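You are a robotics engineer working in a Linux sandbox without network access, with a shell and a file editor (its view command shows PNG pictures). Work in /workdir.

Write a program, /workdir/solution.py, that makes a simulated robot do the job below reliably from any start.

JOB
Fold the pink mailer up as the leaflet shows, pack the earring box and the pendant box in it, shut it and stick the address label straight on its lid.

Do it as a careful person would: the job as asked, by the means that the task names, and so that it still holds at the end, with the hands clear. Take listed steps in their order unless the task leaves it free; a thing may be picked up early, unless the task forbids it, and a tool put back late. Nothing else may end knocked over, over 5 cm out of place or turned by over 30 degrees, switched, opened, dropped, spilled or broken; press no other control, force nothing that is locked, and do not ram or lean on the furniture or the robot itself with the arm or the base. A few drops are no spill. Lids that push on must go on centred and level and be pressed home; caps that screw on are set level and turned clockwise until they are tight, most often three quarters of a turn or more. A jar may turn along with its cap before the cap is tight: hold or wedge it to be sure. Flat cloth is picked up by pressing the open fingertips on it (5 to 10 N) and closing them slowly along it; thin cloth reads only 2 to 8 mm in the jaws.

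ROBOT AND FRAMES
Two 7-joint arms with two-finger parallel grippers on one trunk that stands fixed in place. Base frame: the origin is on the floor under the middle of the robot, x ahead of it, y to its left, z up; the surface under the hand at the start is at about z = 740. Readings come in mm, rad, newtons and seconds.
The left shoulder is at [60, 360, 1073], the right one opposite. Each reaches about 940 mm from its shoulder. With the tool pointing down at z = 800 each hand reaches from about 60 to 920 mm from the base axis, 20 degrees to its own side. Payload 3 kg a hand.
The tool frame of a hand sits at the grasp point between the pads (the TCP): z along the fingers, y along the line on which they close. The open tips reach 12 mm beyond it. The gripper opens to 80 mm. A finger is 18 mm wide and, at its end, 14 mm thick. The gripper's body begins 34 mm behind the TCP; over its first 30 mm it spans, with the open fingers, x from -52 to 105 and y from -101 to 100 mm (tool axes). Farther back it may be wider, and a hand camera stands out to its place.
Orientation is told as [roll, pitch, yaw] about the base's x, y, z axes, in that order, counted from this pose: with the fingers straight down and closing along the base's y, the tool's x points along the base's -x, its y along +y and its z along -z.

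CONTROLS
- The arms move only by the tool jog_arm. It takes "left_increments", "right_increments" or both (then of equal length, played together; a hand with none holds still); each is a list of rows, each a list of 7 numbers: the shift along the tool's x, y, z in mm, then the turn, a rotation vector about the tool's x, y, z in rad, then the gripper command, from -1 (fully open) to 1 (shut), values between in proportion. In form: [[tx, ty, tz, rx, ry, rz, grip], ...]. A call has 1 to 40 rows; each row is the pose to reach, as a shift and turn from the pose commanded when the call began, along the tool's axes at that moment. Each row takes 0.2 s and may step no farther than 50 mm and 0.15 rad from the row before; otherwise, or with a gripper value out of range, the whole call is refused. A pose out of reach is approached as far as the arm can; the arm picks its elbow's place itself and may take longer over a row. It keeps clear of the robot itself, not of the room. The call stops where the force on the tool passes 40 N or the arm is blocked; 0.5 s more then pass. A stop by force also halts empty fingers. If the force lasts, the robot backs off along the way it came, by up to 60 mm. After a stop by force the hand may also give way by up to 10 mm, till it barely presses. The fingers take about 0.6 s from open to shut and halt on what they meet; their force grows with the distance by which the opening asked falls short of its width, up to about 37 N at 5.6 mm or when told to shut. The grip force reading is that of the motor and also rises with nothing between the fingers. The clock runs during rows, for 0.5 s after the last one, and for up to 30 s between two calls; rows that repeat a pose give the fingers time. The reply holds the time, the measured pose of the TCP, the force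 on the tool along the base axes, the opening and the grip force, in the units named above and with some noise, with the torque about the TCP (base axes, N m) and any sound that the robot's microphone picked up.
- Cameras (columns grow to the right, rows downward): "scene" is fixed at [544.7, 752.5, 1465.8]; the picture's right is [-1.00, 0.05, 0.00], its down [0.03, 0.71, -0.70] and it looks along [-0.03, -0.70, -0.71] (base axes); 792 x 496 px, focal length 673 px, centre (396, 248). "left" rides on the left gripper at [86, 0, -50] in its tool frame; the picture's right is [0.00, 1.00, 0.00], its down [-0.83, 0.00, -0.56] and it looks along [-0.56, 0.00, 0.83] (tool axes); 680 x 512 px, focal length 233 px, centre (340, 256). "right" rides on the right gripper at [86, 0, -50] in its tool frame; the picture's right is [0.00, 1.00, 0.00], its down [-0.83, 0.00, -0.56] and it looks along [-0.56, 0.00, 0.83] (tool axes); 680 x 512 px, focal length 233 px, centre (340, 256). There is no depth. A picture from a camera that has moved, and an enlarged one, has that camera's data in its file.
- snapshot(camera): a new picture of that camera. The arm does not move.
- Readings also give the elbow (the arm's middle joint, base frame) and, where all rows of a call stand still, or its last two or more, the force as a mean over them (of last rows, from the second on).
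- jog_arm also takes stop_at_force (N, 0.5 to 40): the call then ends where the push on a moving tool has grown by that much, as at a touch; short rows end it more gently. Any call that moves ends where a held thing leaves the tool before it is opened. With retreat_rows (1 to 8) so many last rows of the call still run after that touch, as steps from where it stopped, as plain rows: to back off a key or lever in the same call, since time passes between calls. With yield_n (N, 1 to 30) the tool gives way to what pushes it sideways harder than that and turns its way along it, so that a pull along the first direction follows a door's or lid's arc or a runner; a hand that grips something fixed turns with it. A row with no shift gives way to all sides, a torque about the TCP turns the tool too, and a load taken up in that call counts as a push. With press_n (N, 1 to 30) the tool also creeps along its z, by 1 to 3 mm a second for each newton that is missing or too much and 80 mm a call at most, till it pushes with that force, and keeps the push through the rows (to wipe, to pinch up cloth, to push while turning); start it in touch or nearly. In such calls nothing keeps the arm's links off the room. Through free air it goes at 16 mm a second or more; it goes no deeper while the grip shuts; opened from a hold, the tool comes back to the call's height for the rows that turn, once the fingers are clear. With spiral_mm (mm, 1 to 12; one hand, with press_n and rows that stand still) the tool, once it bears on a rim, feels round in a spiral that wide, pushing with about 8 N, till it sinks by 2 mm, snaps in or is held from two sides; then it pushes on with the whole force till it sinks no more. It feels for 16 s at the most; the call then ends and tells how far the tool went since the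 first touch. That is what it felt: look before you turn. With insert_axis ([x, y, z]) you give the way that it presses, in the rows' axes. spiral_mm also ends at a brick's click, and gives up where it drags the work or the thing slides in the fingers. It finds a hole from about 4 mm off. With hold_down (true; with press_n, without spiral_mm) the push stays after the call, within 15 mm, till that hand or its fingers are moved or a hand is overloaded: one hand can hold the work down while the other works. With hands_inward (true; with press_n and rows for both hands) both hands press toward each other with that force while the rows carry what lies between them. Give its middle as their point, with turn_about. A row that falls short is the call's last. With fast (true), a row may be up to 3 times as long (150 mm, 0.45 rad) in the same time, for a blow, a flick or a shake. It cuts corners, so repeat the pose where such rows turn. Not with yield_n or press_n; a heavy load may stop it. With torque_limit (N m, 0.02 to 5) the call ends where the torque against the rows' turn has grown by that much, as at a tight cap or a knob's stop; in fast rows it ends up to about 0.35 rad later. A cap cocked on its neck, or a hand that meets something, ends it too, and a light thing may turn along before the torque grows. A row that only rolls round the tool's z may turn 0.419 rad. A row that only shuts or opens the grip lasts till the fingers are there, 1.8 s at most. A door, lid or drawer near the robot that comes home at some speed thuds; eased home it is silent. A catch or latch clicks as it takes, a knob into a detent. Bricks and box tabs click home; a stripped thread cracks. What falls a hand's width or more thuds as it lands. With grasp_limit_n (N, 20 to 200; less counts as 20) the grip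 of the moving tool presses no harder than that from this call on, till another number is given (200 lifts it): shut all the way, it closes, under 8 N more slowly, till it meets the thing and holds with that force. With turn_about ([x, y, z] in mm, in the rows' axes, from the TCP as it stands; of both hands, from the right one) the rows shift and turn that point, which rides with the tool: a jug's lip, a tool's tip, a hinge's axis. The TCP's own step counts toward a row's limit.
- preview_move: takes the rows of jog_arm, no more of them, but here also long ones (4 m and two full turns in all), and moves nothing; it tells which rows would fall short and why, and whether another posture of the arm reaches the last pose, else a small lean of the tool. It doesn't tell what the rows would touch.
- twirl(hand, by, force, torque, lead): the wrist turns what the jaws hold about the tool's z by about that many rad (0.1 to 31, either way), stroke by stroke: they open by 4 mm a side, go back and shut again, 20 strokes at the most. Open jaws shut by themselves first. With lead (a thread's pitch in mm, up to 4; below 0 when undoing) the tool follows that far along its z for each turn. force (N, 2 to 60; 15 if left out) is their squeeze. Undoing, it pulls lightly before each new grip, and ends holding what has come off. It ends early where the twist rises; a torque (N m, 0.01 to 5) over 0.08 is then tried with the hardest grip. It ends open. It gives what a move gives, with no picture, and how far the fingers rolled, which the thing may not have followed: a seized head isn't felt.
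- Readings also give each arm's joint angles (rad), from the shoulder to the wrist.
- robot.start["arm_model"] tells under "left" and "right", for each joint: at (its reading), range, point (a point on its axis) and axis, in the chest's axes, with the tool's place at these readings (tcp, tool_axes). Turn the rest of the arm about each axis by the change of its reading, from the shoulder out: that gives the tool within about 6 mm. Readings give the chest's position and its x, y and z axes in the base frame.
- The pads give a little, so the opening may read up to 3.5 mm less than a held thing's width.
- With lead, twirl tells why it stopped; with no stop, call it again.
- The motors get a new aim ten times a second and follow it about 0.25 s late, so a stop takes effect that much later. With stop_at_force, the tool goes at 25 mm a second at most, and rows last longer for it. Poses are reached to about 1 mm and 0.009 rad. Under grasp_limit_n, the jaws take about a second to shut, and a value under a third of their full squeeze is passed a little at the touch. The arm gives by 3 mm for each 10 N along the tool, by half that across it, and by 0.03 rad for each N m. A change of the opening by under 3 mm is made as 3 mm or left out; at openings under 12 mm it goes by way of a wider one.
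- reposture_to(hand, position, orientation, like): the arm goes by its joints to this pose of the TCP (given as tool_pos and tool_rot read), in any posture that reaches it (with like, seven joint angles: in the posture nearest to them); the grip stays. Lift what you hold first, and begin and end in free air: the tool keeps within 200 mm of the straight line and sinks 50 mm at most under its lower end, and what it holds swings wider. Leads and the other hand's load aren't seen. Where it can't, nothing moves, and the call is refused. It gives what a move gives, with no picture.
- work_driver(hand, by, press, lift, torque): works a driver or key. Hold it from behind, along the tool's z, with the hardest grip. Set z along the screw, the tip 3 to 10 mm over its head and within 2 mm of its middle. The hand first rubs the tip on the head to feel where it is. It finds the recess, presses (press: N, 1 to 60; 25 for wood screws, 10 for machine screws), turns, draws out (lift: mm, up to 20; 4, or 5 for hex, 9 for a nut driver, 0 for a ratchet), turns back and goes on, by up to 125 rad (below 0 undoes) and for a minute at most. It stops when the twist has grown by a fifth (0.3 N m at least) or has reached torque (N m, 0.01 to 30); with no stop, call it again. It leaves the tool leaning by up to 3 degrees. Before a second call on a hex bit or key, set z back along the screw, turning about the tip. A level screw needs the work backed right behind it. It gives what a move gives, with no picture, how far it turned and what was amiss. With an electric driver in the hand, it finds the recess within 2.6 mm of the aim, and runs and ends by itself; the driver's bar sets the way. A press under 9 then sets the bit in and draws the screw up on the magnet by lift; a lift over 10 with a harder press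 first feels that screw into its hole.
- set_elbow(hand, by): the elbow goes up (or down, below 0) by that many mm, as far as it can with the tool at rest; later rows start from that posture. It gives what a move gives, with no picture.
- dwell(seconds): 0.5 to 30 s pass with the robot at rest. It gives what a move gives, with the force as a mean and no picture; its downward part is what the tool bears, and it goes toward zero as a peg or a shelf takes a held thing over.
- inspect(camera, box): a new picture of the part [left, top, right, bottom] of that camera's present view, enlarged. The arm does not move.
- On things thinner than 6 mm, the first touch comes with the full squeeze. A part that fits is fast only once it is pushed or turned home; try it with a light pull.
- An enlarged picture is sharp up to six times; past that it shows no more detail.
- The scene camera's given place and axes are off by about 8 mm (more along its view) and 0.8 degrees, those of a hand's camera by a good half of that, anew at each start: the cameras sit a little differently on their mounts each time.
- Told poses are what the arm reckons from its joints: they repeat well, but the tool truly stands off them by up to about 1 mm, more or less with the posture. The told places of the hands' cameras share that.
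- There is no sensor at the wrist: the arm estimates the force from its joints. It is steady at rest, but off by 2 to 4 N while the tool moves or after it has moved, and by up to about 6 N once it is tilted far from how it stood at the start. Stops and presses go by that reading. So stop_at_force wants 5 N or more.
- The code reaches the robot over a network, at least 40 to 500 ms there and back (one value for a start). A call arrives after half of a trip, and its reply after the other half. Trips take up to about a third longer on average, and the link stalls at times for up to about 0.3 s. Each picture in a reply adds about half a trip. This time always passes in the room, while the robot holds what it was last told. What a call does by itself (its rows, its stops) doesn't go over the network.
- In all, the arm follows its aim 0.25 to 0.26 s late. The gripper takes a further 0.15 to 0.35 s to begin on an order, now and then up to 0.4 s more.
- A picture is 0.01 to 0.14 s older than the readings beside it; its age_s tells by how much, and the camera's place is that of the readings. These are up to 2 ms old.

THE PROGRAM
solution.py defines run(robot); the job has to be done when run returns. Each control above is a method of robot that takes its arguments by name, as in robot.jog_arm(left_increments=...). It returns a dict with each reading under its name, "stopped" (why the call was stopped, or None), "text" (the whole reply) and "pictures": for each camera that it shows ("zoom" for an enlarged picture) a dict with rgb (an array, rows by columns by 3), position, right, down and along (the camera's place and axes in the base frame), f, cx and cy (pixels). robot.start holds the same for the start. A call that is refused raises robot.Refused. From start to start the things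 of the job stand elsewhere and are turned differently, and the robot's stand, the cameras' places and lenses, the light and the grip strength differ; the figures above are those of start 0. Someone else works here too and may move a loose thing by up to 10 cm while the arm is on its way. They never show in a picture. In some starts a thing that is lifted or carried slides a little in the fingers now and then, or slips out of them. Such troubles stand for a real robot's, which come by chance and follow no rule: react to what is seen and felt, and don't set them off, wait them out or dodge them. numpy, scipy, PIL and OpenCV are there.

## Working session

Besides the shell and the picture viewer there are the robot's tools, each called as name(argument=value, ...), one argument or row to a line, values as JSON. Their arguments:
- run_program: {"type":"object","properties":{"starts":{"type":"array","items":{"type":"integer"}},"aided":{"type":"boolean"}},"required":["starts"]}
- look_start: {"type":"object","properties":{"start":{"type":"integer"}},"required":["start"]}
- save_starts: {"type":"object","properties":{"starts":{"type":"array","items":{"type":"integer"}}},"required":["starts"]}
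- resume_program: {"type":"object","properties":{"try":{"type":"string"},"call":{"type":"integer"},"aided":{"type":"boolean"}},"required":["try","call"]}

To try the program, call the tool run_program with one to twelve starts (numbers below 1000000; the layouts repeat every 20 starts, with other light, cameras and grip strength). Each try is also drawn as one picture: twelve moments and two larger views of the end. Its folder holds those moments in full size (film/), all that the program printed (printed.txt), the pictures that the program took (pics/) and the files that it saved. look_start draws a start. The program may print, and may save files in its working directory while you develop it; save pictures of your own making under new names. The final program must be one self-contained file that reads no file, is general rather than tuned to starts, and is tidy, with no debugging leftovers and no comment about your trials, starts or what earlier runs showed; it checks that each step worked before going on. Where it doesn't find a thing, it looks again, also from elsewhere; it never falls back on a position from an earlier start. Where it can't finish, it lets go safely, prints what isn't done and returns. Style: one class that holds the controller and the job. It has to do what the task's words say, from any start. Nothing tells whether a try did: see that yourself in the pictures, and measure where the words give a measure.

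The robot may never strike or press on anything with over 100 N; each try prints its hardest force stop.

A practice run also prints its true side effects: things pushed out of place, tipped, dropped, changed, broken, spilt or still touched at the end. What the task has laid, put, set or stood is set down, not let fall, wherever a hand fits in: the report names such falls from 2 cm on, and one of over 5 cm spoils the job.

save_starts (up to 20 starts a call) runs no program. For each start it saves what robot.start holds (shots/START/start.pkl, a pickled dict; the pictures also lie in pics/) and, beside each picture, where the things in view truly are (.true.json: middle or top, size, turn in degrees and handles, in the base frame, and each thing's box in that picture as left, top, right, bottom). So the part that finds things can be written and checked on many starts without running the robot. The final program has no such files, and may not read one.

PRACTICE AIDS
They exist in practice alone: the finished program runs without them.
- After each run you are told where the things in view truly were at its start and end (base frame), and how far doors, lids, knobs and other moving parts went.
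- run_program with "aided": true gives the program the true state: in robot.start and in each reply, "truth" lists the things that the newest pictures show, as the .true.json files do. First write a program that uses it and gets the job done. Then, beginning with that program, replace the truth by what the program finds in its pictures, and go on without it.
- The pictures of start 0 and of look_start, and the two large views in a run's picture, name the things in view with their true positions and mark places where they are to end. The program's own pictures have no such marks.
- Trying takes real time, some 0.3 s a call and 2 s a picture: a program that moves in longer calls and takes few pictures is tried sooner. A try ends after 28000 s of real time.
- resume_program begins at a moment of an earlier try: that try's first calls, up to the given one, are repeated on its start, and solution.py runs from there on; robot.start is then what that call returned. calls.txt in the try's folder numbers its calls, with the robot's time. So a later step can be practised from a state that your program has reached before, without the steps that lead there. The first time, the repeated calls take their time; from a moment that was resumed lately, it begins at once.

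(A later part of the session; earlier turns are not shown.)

```bash
cd /workdir && ls && cat src/d_job.py
```

```text
base.py
dry.py
geo.py
k
kin.py
lg
lg2
lv
mk
mk2
pics
runs
shots
solution.py
src
start0
tmp
vis.py
vv.py
# ---------------------------------------------------------------- the job

class Job:
    RAISE_PLACE = (510, 30, -80)
    ROLL_PLACE = (460, 80, -105)
    PACK_PLACE = (520, 30, -90)

    def __init__(self, robot):
        self.robot = robot
        self.reading = robot.start
        self.aim = {hand: self.measured(hand) for hand in (LEFT, RIGHT)}
        self.gap = {LEFT: 80, RIGHT: 80}
        self.mounts = {LEFT: np.zeros(6), RIGHT: np.zeros(6)}
        self.backgrounds = {}
        self.mailer, self.doubt = {}, {}
        self.table_edge, self.clicks = None, 0
        self.work_at(0, 0, FACING)

    def steps(self):
        return [
            ("find the mailer", self.survey),
            ("draw the mailer near", self.draw_near),
            ("fold the front wall up", self.fold_front_wall),
            ("fold the right front ear in", self.fold_front_ear, 1),
            ("fold the right back ear in", self.fold_back_ear, 1),
            ("fold the left front ear in", self.fold_front_ear, -1),
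            ("fold the left back ear in", self.fold_back_ear, -1),
            ("crease the left wall", self.crease_left_wall),
            ("raise the back wall and lock the left wall", self.lock_left_wall),
            ("turn the right back ear in again", self.refold_back_ear),
            ("lock the right wall", self.lock_right_wall),
            ("set the mailer square", self.set_square),
            ("pack the pendant box", self.pack, PENDANT_BOX, 25),
            ("pack the earring box", self.pack, EARRING_BOX, -24),
            ("fold the tuck flap and the right lid wing", self.fold_tuck_and_wing),
            ("fold the left lid wing", self.fold_left_wing),
            ("shut the lid", self.shut_lid),
            ("stick the label on", self.stick_label),
            ("press the label down", self.press_label),
        ]

    def run(self):
        steps = self.steps()
        for number, (name, step, *arguments) in enumerate(steps):
            if not self.attempt(name, step, arguments):
                print("Not done:", "; ".join(name for name, *_ in steps[number:]))
                return
        print("The mailer is folded, packed, shut and labelled.")

    def attempt(self, name, step, arguments):
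        for _ in range(1):
            try:
                step(*arguments)
                return True
            except (Trouble, self.robot.Refused) as trouble:
                print(f"Could not {name}: {trouble}")
        return False

    # ---- moving

    def work_at(self, x, y, yaw):
        self.origin, self.axes = vec(x, y, TABLE), turn(Z, yaw)

    def work_on(self, state):
        self.work_at(state["x"], state["y"], state["yaw"])

    def measured(self, hand):
        """The fingertips' place and the tool axes in the base frame."""
        axes = Rotation.from_euler("xyz", self.reading[f"{hand}_tool_rot"]).as_matrix() @ FLAT_TOOL
        return vec(*self.reading[f"{hand}_tool_pos"]) + TIP * axes[:, 2], axes

    def tip(self, hand):
        return (self.aim[hand][0] - self.origin) @ self.axes

    def give(self, hand):
        """How far the fingertips are pushed off their aim."""
        return (self.measured(hand)[0] - self.aim[hand][0]) @ self.axes

    def hear(self, reading):
        self.reading = reading
        self.clicks += sum(line.count("click") for line in reading["text"].splitlines() if "heard" in line)

    def wait(self, seconds):
        self.hear(self.robot.dwell(seconds=seconds))

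    def follow(self, hand, poses, step=30, **options):
        """Move through poses of the working frame in rows of at most step mm; True if stopped by a touch."""
        tip, axes = self.aim[hand]
        targets = []
        for new_tip, new_axes, *gap in poses:
            self.gap[hand] = gap[0] if gap else self.gap[hand]
            new_tip, new_axes = self.origin + self.axes @ new_tip, axes if new_axes is None else self.axes @ new_axes
            before, after = split(hand, axes), split(hand, new_axes)
            count = int(max(1, np.ceil(np.linalg.norm(new_tip - tip) / step - 1e-6),
                            np.ceil(np.linalg.norm(after - before) / (0.1 if step < 40 else 0.14))))
            targets += [(tip + (new_tip - tip) * share, join(before + (after - before) * share), self.gap[hand])
                        for share in np.arange(1, count + 1) / count]
            tip, axes = new_tip, new_axes
        while targets:
            batch, (tip, axes) = targets[:40], self.aim[hand]
            rows = [np.r_[(t - TIP * a[:, 2] - tip) @ axes + TIP * Z, Rotation.from_matrix(axes.T @ a).as_rotvec(),
                          1 - gap / 40].tolist() for t, a, gap in batch]
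            self.hear(self.robot.jog_arm(**{f"{hand}_increments": rows}, **options))
            self.aim[hand], done = batch[-1][:2], len(batch)
            stopped, short = self.reading["stopped"], re.search(r"row (\d+):.*?short by ([\d.]+) mm", self.reading["text"])
            if stopped:
                self.aim[hand] = self.measured(hand)
                if "stop_at_force" in options and "force" in stopped:
                    return True
                if "left the tool" not in stopped:
                    raise Trouble(f"the {hand} hand was stopped: {stopped}")
                done = int(re.search(r"row (\d+)", stopped)[1]) - 1
            elif short:
                self.aim[hand], done = self.measured(hand), int(short[1])
                if float(short[2]) > 12:
                    raise Trouble(f"the {hand} hand falls {short[2]} mm short")
            targets = targets[done:]
        return False

    def go(self, hand, tip, axes=None, gap=None, step=30, **options):
        return self.follow(hand, [(vec(*tip), axes, self.gap[hand] if gap is None else gap)], step, **options)

    def shift(self, hand, by, step=30, **options):
        return self.go(hand, self.tip(hand) + by, step=step, **options)

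    def grip(self, hand, gap, **options):
        self.follow(hand, [(self.tip(hand), None, gap)] * 3, **options)

    def rise(self, hand, height=130):
        self.shift(hand, 8 * Z, step=4)
        self.shift(hand, max(12, height - self.tip(hand)[2]) * Z)

    def park(self, side):
        """Hold a hand high over its own side of the table."""
        frame = self.origin, self.axes
        self.work_at(0, 0, FACING)
        self.go(HAND[side], (side * 330, 480, 260), DOWN, step=45)
        self.origin, self.axes = frame

    def hold_down(self, hand, u, v, lean, depth, hover=100):
        """Pin the card to the table with the open fingertips, the hand leaning toward the back."""
        axes = turn(X, -lean) @ DOWN
        self.follow(hand, [(vec(u, v, z + sink(axes)), axes, 80) for z in (hover, 7)])
        self.go(hand, (u, v, sink(axes) - depth), step=1.5)

    def haul(self, hand, poses, place):
        """Go through poses on the mailer while taking it along to a place."""
        start = vec(*(self.mailer[key] for key in ("x", "y", "yaw")))
        moved = []
        for number, (tip, axes) in enumerate(poses, 1):
            x, y, yaw = start + (place - start) * number / len(poses)
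            frame = turn(Z, yaw)
            moved.append(((vec(x, y, TABLE) + frame @ tip - self.origin) @ self.axes, self.axes.T @ frame @ axes))
        self.follow(hand, moved)
        self.mailer.update(zip(("x", "y", "yaw"), place))
        self.work_on(self.mailer)

    def way_to(self, place):
        """How far the mailer is from a place, in mm, with a degree counting as three."""
        x, y, yaw = place
        return max(np.hypot(x - self.mailer["x"], y - self.mailer["y"]), 3 * abs(yaw - self.mailer["yaw"]))

    # ---- looking

    def view(self, hand):
        """A picture from a hand at rest, with the corrected camera and the part that the hands leave free."""
        self.wait(0.5)
        picture = self.robot.snapshot(camera=hand)["pictures"][hand]
        view = dict(camera=hand, f=picture["f"], centre=vec(picture["cx"], picture["cy"]) - 0.5,
                    told=(vec(*picture["position"]), np.c_[picture["right"], picture["down"], picture["along"]]),
                    log=np.log(np.float32(picture["rgb"]) + 8))
        mount(view, self.mounts[hand])
        hands = [body for each in self.aim for body in
                 hand_solids(*self.measured(each), self.reading[f"{each}_finger_gap"])[:5 if each == hand else 7]]
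        view["free"] = np.pad(1 - draw(view, hands)[4:-4, 4:-4], 4)
        if hand not in self.backgrounds:
            table = project(view, np.stack(np.meshgrid(range(380, 860, 8), range(-520, 520, 8), [TABLE]), -1)[:, :, 0])
            self.backgrounds[hand] = np.median(sample(view["log"], table)[sample(view["free"], table) > 0.9], 0)
        view["background"] = self.backgrounds[hand]
        return view

    def measure(self, views, expected):
        """Fit the mailer to views; expected gives the angles of hinges that may have changed much."""
        guess = {**self.mailer, **expected}
        slack = {key: 3 for key in MAILER["panels"] if key in guess}
        slack.update(dict.fromkeys(expected, 12), x=15, y=15, yaw=6)
        state, doubt, share = fit(views, MAILER, guess, slack)
        if share < 0.6:
            guess = search(views[-1], MAILER, guess, 130, np.arange(-45, 46, 3))[1]
            state, doubt, share = max((state, doubt, share), fit(views, MAILER, guess, slack), key=lambda f: f[2])
        state.update(expected)
        for key in expected:
            state[key] = scan(views, MAILER, state, key, range(-30 if "front ear" in key else 0, 125, 3))
        return fit(views, MAILER, state, slack, reaches=(5, 4, 3, 3))

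    def look(self, hand, expected=None):
        """Find the mailer anew, from farther up if need be, and work in its frame."""
        for _ in range(3):
            state, doubt, share = self.measure([self.view(hand)], expected or {})
            if share > 0.5 and max(doubt["x"], doubt["y"], doubt["yaw"] * 2) < 1.5:
                self.mailer, self.doubt = state, doubt
                self.work_on(state)
                return
            self.shift(hand, 40 * Z)
        raise Trouble("the mailer is not seen as expected")

    def require(self, key, least, most=180):
        if not least <= self.mailer[key] <= most:
            raise Trouble(f"the {key} stands at {self.mailer[key]:.0f} degrees")

    def survey(self):
        """Find the flat mailer and, from several views of it, the hand cameras' mounting errors."""
        for side in HAND:
            self.park(side)
        self.work_at(0, 0, FACING)
        views, guess = [], None
        for side, hand in HAND.items():
            views.append(self.view(hand))
            self.go(hand, (side * 70, 450, 250), DOWN, step=45)
            views.append(self.view(hand))
            if guess is None:
                middle = dict(x=550, y=0, z=TABLE + 1.5, yaw=FACING)
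                guess = search(views[-1], MAILER, middle, 250, np.arange(-180, 180, 4))[1]
            for u, v, yaw in ((130, 560, 90), (-40, 520, -55)):
                self.go(hand, (side * u, v, 230), turn(Z, side * yaw) @ DOWN, step=45)
                views.append(self.view(hand))
            self.park(side)
        slack = dict(x=20, y=20, yaw=8)
        guess = fit(views[1:2], MAILER, guess, slack)[0]
        self.mailer, self.doubt, share = fit(views, MAILER, guess, slack, self.mounts)
        if share < 0.6:
            raise Trouble("the views of the flat mailer do not agree")
        self.table_edge = table_edge(views)
        self.work_on(self.mailer)

    def find(self, hand, thing, guess, reach):
        """A jewellery box or the label within reach of a guess, or None."""
        view = self.view(hand)
        label = thing is LABEL
        if reach:
            turns = np.arange(-180 if label else -90, 180 if label else 90, 5)
            guess = search(view, thing, dict(guess, yaw=FACING), reach, turns, FEEDER_TOP if label else None)[1]
        state, _, share = fit([view], thing, guess, dict(x=15, y=15, yaw=15))
        return state if share > 0.55 else None

    def close_in(self, hand, thing, guess, viewpoints, hover):
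        """Find a thing from one of the viewpoints, then hover by it until it is seen to lie still."""
        for viewpoint in viewpoints:
            self.work_at(0, 0, FACING)
            self.go(hand, viewpoint, DOWN, gap=80, step=45)
            state = self.find(hand, thing, guess, 300)
            for _ in range(4):
                if state is None:
                    break
                self.work_on(state)
                self.follow(hand, hover)
                before, state = state, self.find(hand, thing, state, 0) or self.find(hand, thing, state, 130)
                if state and np.hypot(state["x"] - before["x"], state["y"] - before["y"]) < 8:
                    self.work_on(state)
                    return state
            self.rise(hand, 200)
        raise Trouble(f"the {thing['name']} is not found")

    # ---- folding the tray

    def draw_near(self):
        """Slide the blank square to the table's edge, pressing on the wall top that lies farther from it."""
        side = 1 if self.mailer["yaw"] > FACING else -1
        hand, place = HAND[side], vec(self.table_edge + 74, -4, FACING + 7)
        axes = turn(Y, -side * 20) @ tool(-Z, side * X)
        spot = vec(side * 155, 0, sink(axes) - 0.5)
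        for _ in range(5):
            self.go(hand, (side * 110, 0, 150), turn(Y, side * 20) @ axes, gap=80, step=45)
            self.look(hand)
            way = self.way_to(place)
            if way < 6:
                self.go(hand, (side * 160, 0, 140), DOWN, step=45)
                return
            self.follow(hand, [(spot + 60 * Z, axes), (spot + 8 * Z, axes)])
            self.go(hand, spot, step=1.5)
            here = vec(*(self.mailer[key] for key in ("x", "y", "yaw")))
            self.haul(hand, [(spot, axes)] * int(way / 3 + 1), here + (place - here) * 1.12)
            self.rise(hand, 60)
        raise Trouble("the mailer does not follow the hand")

    def lift_edge(self, hand, at, reach, bite, preload, relief, angle, hover=80):
        """Feel for a flat flap's edge with the back of a finger and swing it up; returns the flap's reach."""
        outward, low = at(1, 0)[0] - at(0, 0)[0], 1.5 - bite
        self.follow(hand, [at(reach + 6, hover), at(reach + 6, 5)])
        self.follow(hand, [at(reach + 6, low)], step=2)
        out = reach - preload
        for _ in range(5):
            self.follow(hand, [at(out, low)], step=2)
            give = self.give(hand) @ outward
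            if give > preload - 0.6:
                break
            out -= max(1, preload - give)
        else:
            raise Trouble("no edge is felt")
        reach = out + give
        self.follow(hand, [at(*flap_arc(reach - preload * max(0, 1 - a / 50) + relief * min(a / 90, 1), bite, a)
                              + (0, 1.5 * max(0, 1 - a / 30))) for a in [1.5, 3, 5, 7.5, *span(10, angle, 3.5)]])
        return reach

    def fold_front_wall(self):
        self.go(LEFT, (-130, -70, 120), tool(-Z, -X), gap=0, step=45)
        self.go(RIGHT, (85, 26, 130), DOWN, step=45)
        self.look(RIGHT)
        self.hold_down(RIGHT, 85, 26, 8, 4.5)
        at = finger_face(vec(-63, -54, 0), -Y, -X, -7)
        reach = self.lift_edge(LEFT, at, 61, 10, 1, 0, 156, hover=50)
        self.wait(7)
        self.follow(LEFT, [at(*flap_arc(reach, 10, a)) for a in span(151, 70, 6)])
        self.rise(LEFT)
        self.rise(RIGHT)
        self.look(LEFT, {"front wall": 86, "left front ear": -15, "right front ear": -15})
        self.require("front wall", 70)

    def fold_front_ear(self, side):
        hand, other, ear = HAND[side], HAND[-side], part(side, "front ear")
        self.go(hand, (side * 160, -54, 130))
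        self.go(other, (-side * 60, 165, 130), DOWN)
        self.go(hand, (side * 120, -10, 130), tool(-Z, side * X), gap=36)
        self.look(hand, {ear: self.mailer[ear]})
        self.hold_down(other, -side * 60, 168, 4, 3)
        wall, now = self.mailer["front wall"], self.mailer[ear]
        self.follow(hand, [front_ear_pinch(side, wall, now, 56)])
        self.follow(hand, [front_ear_pinch(side, wall, now)], step=12)
        self.grip(hand, 0)
        self.follow(hand, [front_ear_pinch(side, 87, a) for a in span(now, 150, 5.5)])
        self.wait(6)
        self.follow(hand, [front_ear_pinch(side, 87, a) for a in span(150, 90, 6)])
        self.grip(hand, 30)
        self.follow(hand, [front_ear_pinch(side, 87, 90, 56)])
        self.rise(other)
        self.go(hand, (side * 70, -10, 115))
        self.look(hand, {ear: 86, "front wall": 86})
        self.go(hand, (side * 170, 0, 130), DOWN)
        self.require(ear, 70)

    def fold_back_ear(self, side):
        hand, other, ear = HAND[side], HAND[-side], part(side, "back ear")
        self.go(other, (-side * 116, 26, 130))
        self.go(hand, (side * 110, 83, 130), DOWN, gap=80)
        self.look(hand)
        self.hold_down(other, -side * 116, 26, 4, 4.5)
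        reach = self.lift_edge(hand, finger_face(vec(side * 80, 83, 0), side * X, -Y, -2.5, 80), 50, 1.5, 3.2, 1, 46)
        self.wait(1)
        at = finger_face(vec(side * 80, 83, 0), side * X, -Y, 0, 46)
        self.shift(hand, vec(side * 15, 0, 0), step=5)
        self.follow(hand, [at(reach + 4, 30), at(reach + 4, 8)], step=10)
        most = 140 if side > 0 else 150
        self.follow(hand, [at(*flap_arc(reach, 11, a)) for a in span(20, most, 4.5)])
        self.wait(6)
        self.follow(hand, [at(*flap_arc(reach, 11, a)) for a in span(most - 5, 70, 8)])
        self.rise(hand, 110)
        self.go(hand, (side * 70, 130, 120))
        self.look(hand, {ear: 0.58 * most})
        self.go(hand, (side * 170, 40, 130))
        if side > 0:
            self.rise(other)
        self.require(ear, 65)

    def curl_wall(self, side):
        """Bend an inner wall up so that a pad can get under its edge."""
        hand, inner = HAND[side], part(side, "inner wall")
        self.lift_edge(hand, finger_face(vec(side * 147.3, 0, 0), side * X, -Y, 2), 63, 2, 2.6, 3, 66)
        self.wait(4)
        self.shift(hand, vec(side * 45, 0, 10), step=8)
        self.rise(hand, 100)
        self.look(hand, {inner: 17, part(side, "wall top"): 11})

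    def roll_wall(self, side, keys, v, pitch):
        hand = HAND[side]
        tip, axes, gap = roll_pose(side, *keys[0], v, pitch, out=8)
        self.follow(hand, [(tip + 70 * Z, axes, gap), (tip, axes)])
        self.follow(hand, [roll_pose(side, *keys[0], v, pitch)], step=2)
        self.follow(hand, roll_path(side, keys, v, pitch))

    def crease_left_wall(self):
        """Roll the left wall once while the back wall still lies flat, so that it stays hooked over."""
        keys = [(0, 28, 70), (20, 35, 70), (45, 45, 70), (70, 55, 70), (90, 65, 70),
                (90, 90, 70), (90, 110, 60), (90, 130, 45), (90, 150, 30)]
        self.curl_wall(-1)
        self.roll_wall(-1, keys, -12, 6)
        self.wait(6)
        self.follow(LEFT, roll_path(-1, keys[:2:-1], -12, 6))
        self.rise(LEFT, 150)
        self.rise(RIGHT)
        self.go(LEFT, (-180, 0, 150), DOWN)
        self.look(LEFT, {"left outer wall": 50, "left wall top": 34, "left inner wall": 50})

    def squeeze_wall(self, side, v):
        """Straddle a rolled wall and squeeze its foot until the tabs click."""
        hand, clicks = HAND[side], self.clicks
        self.go(hand, (side * 78.7, v, 28.5), DOWN, gap=15, step=2)
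        self.go(hand, (side * 79, v, 17), step=1.5)
        self.grip(hand, 0)
        self.grip(hand, 30)
        self.rise(hand, 150)
        if self.clicks == clicks:
            raise Trouble("the tabs do not click")
        self.mailer.update({part(side, name): 90 for name in ("outer wall", "wall top", "inner wall")})

    def lock_left_wall(self):
        """Raise the back wall by its right ear, and hold it while the left wall is rolled over both ears."""
        self.go(LEFT, (-240, 30, 160))
        self.go(RIGHT, (130, 120, 130), DOWN, gap=30)
        self.look(RIGHT)
        ear = self.mailer["right back ear"]
        self.follow(RIGHT, [back_ear_pinch(0, ear, 60)])
        self.follow(RIGHT, [back_ear_pinch(0, ear)], step=12)
        self.grip(RIGHT, 0)
        poses = [back_ear_pinch(a, np.interp(a, [30, 72], [ear, 48])) for a in [*span(2, 45, 2.05), *span(47, 90, 2.7)]]
        self.haul(RIGHT, poses[:22], self.RAISE_PLACE)
        self.follow(RIGHT, poses[22:])
        self.go(LEFT, (-170, -10, 140), gap=80)
        self.look(LEFT, {"back wall": 90, "right back ear": 48})
        self.require("back wall", 80)
        tip, axes, _ = wall_push(-1, 50, 54, 80, 24, out=10)
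        self.follow(LEFT, [(tip + (-20, 0, 70), axes), (tip + (-3, 0, 10), axes)])
        self.go(LEFT, tip, step=4)
        keys = [(54, 80, 24), (54, 52, 24), (46, 48, 19), (36, 44, 10), (30, 34, 4), (27, 22, 0)]
        self.follow(LEFT, [wall_push(-1, a, *keys[0]) for a in span(48, 90, 3)])
        self.follow(LEFT, [wall_push(-1, 90, *key) for first, last in zip(keys, keys[1:])
                           for key in np.linspace(first, last, 6)[1:]])
        self.squeeze_wall(-1, -8)
        self.grip(RIGHT, 30)
        self.follow(RIGHT, [back_ear_pinch(90, 48, 60)], step=10)
        self.go(RIGHT, (190, -20, 150), DOWN, gap=80)
        self.look(RIGHT, {"right back ear": 65})

    def hold_left_wall(self):
        self.go(LEFT, (-79.7, -38, 100), turn(X, 15) @ DOWN, gap=30)
        self.go(LEFT, (-79.7, -46, 68))
        self.go(LEFT, (-79.7, -38, 38), step=8)
        self.grip(LEFT, 0)
        self.go(LEFT, (-79.7, -38, 35.5), step=1)

    def carry(self, place, roll=0):
        """Slide the mailer to a place by its left wall."""
        axes = turn(X, 15) @ DOWN
        self.haul(LEFT, [(vec(-79.7, -38, 38), axes)] * int(self.way_to(place) / 5 + 2), place)
        self.go(LEFT, (-79.7, -38, 35.5), turn(Y, roll) @ axes, step=1)

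    def refold_back_ear(self):
        self.hold_left_wall()
        self.carry(self.ROLL_PLACE, roll=1)
        self.look(RIGHT)
        now = self.mailer["right back ear"]
        tip, axes, gap = back_ear_push(now, 6)
        self.follow(RIGHT, [(tip + (25, -20, 50), axes, gap), (tip + (20, 0, 0), axes)])
        self.go(RIGHT, tip, step=5)
        self.follow(RIGHT, [back_ear_push(a) for a in span(now + 5, 145, 5)])
        self.wait(6)
        self.follow(RIGHT, [back_ear_push(a) for a in span(145, 65, 10)])
        self.shift(RIGHT, vec(30, -10, 60))
        self.go(RIGHT, (190, -20, 150), DOWN)
        self.look(RIGHT, {"right back ear": 86})

    def lock_right_wall(self):
        self.go(RIGHT, (200, 0, 130), DOWN, gap=0)
        self.look(RIGHT)
        self.curl_wall(1)
        self.roll_wall(1, [(0, 28, 50), (20, 35, 60), (45, 45, 70), (70, 55, 70), (90, 65, 70), (90, 90, 70),
                           (90, 110, 60), (90, 130, 45), (90, 150, 30), (90, 165, 20)], -5, 0)
        self.squeeze_wall(1, -5)
        self.mailer.update({part(side, name): 90 for side in HAND for name in ("front ear", "back ear")})

    def set_square(self):
        self.go(RIGHT, (280, -40, 200), DOWN)
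        self.carry(self.PACK_PLACE)
        self.grip(LEFT, 30)
        self.rise(LEFT, 130)
        self.go(LEFT, (-120, -70, 130), DOWN, gap=80)
        self.look(LEFT, {"front wall": 90, "back wall": 90, "lid": 0})

    # ---- packing

    def pack(self, box, u):
        width = box["width"]
        guess = dict(x=550, y=300, z=TABLE + BOARD_HEIGHT + box["half"], yaw=FACING)
        self.close_in(LEFT, box, guess, [(-320, 520, 200), (-300, 620, 260), (-400, 480, 260)],
                      [(vec(0, -4, 100), DOWN, width + 22)])
        self.go(LEFT, (0, -4, 40))
        self.go(LEFT, (0, -4, 18), step=8)
        self.grip(LEFT, 0, grasp_limit_n=20)
        if abs(self.reading["left_finger_gap"] - width) > 5:
            raise Trouble(f"the {box['name']} is not between the fingers")
        self.go(LEFT, (0, -4, 30), step=4)
        self.go(LEFT, (0, -4, 90))
        self.view(LEFT)
        self.work_on(self.mailer)
        self.follow(LEFT, [(vec(-200, -40, 90), DOWN), (vec(u, -30, 90), DOWN)])
        self.view(LEFT)
        self.go(LEFT, (u, 0, 85), step=10)
        self.go(LEFT, (u, 0, 35), step=10)
        self.go(LEFT, (u, 0, 22), step=3)
        self.grip(LEFT, width + 3, grasp_limit_n=200)
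        self.go(LEFT, (u, 0, 110), step=15)
        self.go(LEFT, (u - 20, -46, 130), gap=80)
        self.look(LEFT)
        self.go(LEFT, (-260, -50, 150))

    # ---- shutting

    def fold_wing(self, side):
        hand = HAND[side]
        tip, axes, gap = wing_push(side, 0)
        self.follow(hand, [(tip + (side * 50, 20, 65), axes, gap), (tip + 12 * Y, axes)])
        self.go(hand, tip, step=3)
        self.follow(hand, [wing_push(side, a) for a in span(5, 161, 5)])
        self.wait(6)
        self.follow(hand, [wing_push(side, a) for a in span(150, 80, 10)])
        self.shift(hand, vec(side * 80, 0, 60))
        self.look(hand, {part(side, "lid wing"): 92})

    def fold_tuck_and_wing(self):
        self.go(LEFT, (-260, 0, 230))
        self.follow(LEFT, [(*lid_corner_pinch(70), 30)])
        self.look(LEFT)
        self.follow(LEFT, [lid_corner_pinch()], step=10)
        self.grip(LEFT, 0)
        tip, axes, gap = tuck_push(0)
        self.follow(RIGHT, [(vec(260, 60, 260), axes, gap), (tip + (0, 15, 50), axes), (tip + 12 * Y, axes)])
        self.go(RIGHT, tip, step=3)
        self.follow(RIGHT, [tuck_push(a) for a in span(4, 116, 4)])
        self.wait(6)
        self.follow(RIGHT, [tuck_push(a) for a in span(110, 50, 8)])
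        self.go(RIGHT, (200, 60, 260))
        self.look(RIGHT, {"tuck flap": 64})
        self.fold_wing(1)

    def fold_left_wing(self):
        tuck = self.mailer["tuck flap"] - 4
        self.follow(RIGHT, [(vec(200, -30, 260), tool(-Z, X), 40), tuck_pinch(tuck, 60)])
        self.follow(RIGHT, [tuck_pinch(tuck)], step=10)
        self.grip(RIGHT, 0)
        self.shift(RIGHT, -3 * Z, step=1)
        self.grip(LEFT, 30)
        self.follow(LEFT, [lid_corner_pinch(70)], step=15)
        self.fold_wing(-1)
        self.shift(RIGHT, 3 * Z, step=1)
        self.grip(RIGHT, 40)
        self.follow(RIGHT, [tuck_pinch(tuck, 50)], step=10)

    def shut_lid(self):
        self.go(LEFT, (-230, -10, 200), turn(Y, -20) @ tool(-Z, -X), gap=80)
        self.go(RIGHT, (0, 0, 260), tool(-Z, X))
        self.look(LEFT, {"tuck flap": 62})
        tuck = self.mailer["tuck flap"]
        tip, axes, gap = lid_straddle(0, tuck - 15, 0)
        self.follow(RIGHT, [(tip + 40 * Z, axes, gap), (tip, axes)], step=20)
        self.follow(RIGHT, [lid_straddle(np.interp(a, [60, 80], [0, 6]), a, 0) for a in span(tuck - 12, 90, 3.3)]
                    + [lid_straddle(6, a, lean) for a, lean in np.linspace((90, 0), (115, -27), 10)[1:]]
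                    + [lid_straddle(lid, 115, lid - 33) for lid in span(8, 68, 2)])
        self.follow(RIGHT, [lid_straddle(lid, 115, lean, True) for lid, lean in np.linspace((68, 35), (72, 0), 10)]
                    + [lid_straddle(lid, 115, 0, True) for lid in span(72, 91, 1.5)])
        self.wait(3)
        self.rise(RIGHT, 90)
        self.go(RIGHT, (0, -35, 90), gap=0)
        self.go(RIGHT, (0, -35, 67), step=8)
        self.go(RIGHT, (0, -35, 57), step=1)
        self.rise(RIGHT, 200)
        self.park(1)
        self.mailer.update({"tuck flap": 92, "left lid wing": 92, "right lid wing": 92})
        self.go(LEFT, (-170, -20, 110))
        self.look(LEFT, {"lid": 90})
        self.require("lid", 86)
        self.go(LEFT, (-200, 0, 250), DOWN)

    # ---- the label

    def stick_label(self):
        guess = dict(x=520, y=-300, z=TABLE + FEEDER_HEIGHT, yaw=FACING)
        self.close_in(RIGHT, LABEL, guess, [(320, 520, 240), (300, 620, 280), (400, 480, 280)],
                      [(vec(0, 30, 170), DOWN, 80)])
        pinch = vec(-8, -27, 82)
        outside = pinch + 70 * LABEL_AWAY
        self.follow(RIGHT, [(outside + 60 * Z, LABEL_AXES, 40), (outside - 8 * Z, LABEL_AXES)])
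        self.view(RIGHT)
        self.go(RIGHT, pinch, step=8)
        self.grip(RIGHT, 0)
        self.view(RIGHT)
        self.shift(RIGHT, vec(0, 8, 56), step=2)
        self.shift(RIGHT, 30 * Z, step=5)
        self.view(RIGHT)
        self.work_on(self.mailer)
        self.go(LEFT, (-190, 70, 110), DOWN)
        self.look(LEFT)
        self.go(RIGHT, (13, -7, 170), LABEL_AXES, step=20)
        self.go(RIGHT, (13, -7, 135), step=10)
        self.view(RIGHT)
        self.view(LEFT)
        self.go(RIGHT, (13, -7, 112), step=3)
        self.follow(RIGHT, [(vec(13, v, z), None) for v, z in ((-15, 102), (-20.5, 93), (-24, 85), (-25.5, 79.5))], step=2)
        axes = turn(X, -26) @ tool(-Z, Y)
        self.follow(LEFT, [(vec(-150, 130, 170), axes, 0), (vec(21, 60, 130), axes), (vec(21, 23, 74), axes)])
        self.go(LEFT, (21, 23, 62.5), step=1.5)
        self.follow(RIGHT, [(self.tip(RIGHT) + (0, 3.2, 3.8), None, 16)] * 3)
        self.shift(RIGHT, vec(-8, -28, 0), step=1.5)
        self.shift(RIGHT, vec(-10, -20, 15), step=5)
        self.go(RIGHT, (0, -120, 200))
        self.go(LEFT, (21, 23, 80), step=5)
        self.go(LEFT, (-100, 100, 170))
        self.go(RIGHT, (150, -60, 240))
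        self.park(1)

    def press_label(self):
        for v in (12, -4, -18, -31):
            self.go(LEFT, (21, v, 80), tool(-Z, Y))
            self.go(LEFT, (21, v, 66), step=5)
            self.go(LEFT, (21, v, 58), step=1.5)
            self.go(LEFT, (21, v, 80), step=8)
        self.go(LEFT, (21, -40, 180), gap=80)
        self.look(LEFT)
        self.park(-1)


def run(robot):
    Job(robot).run()
```

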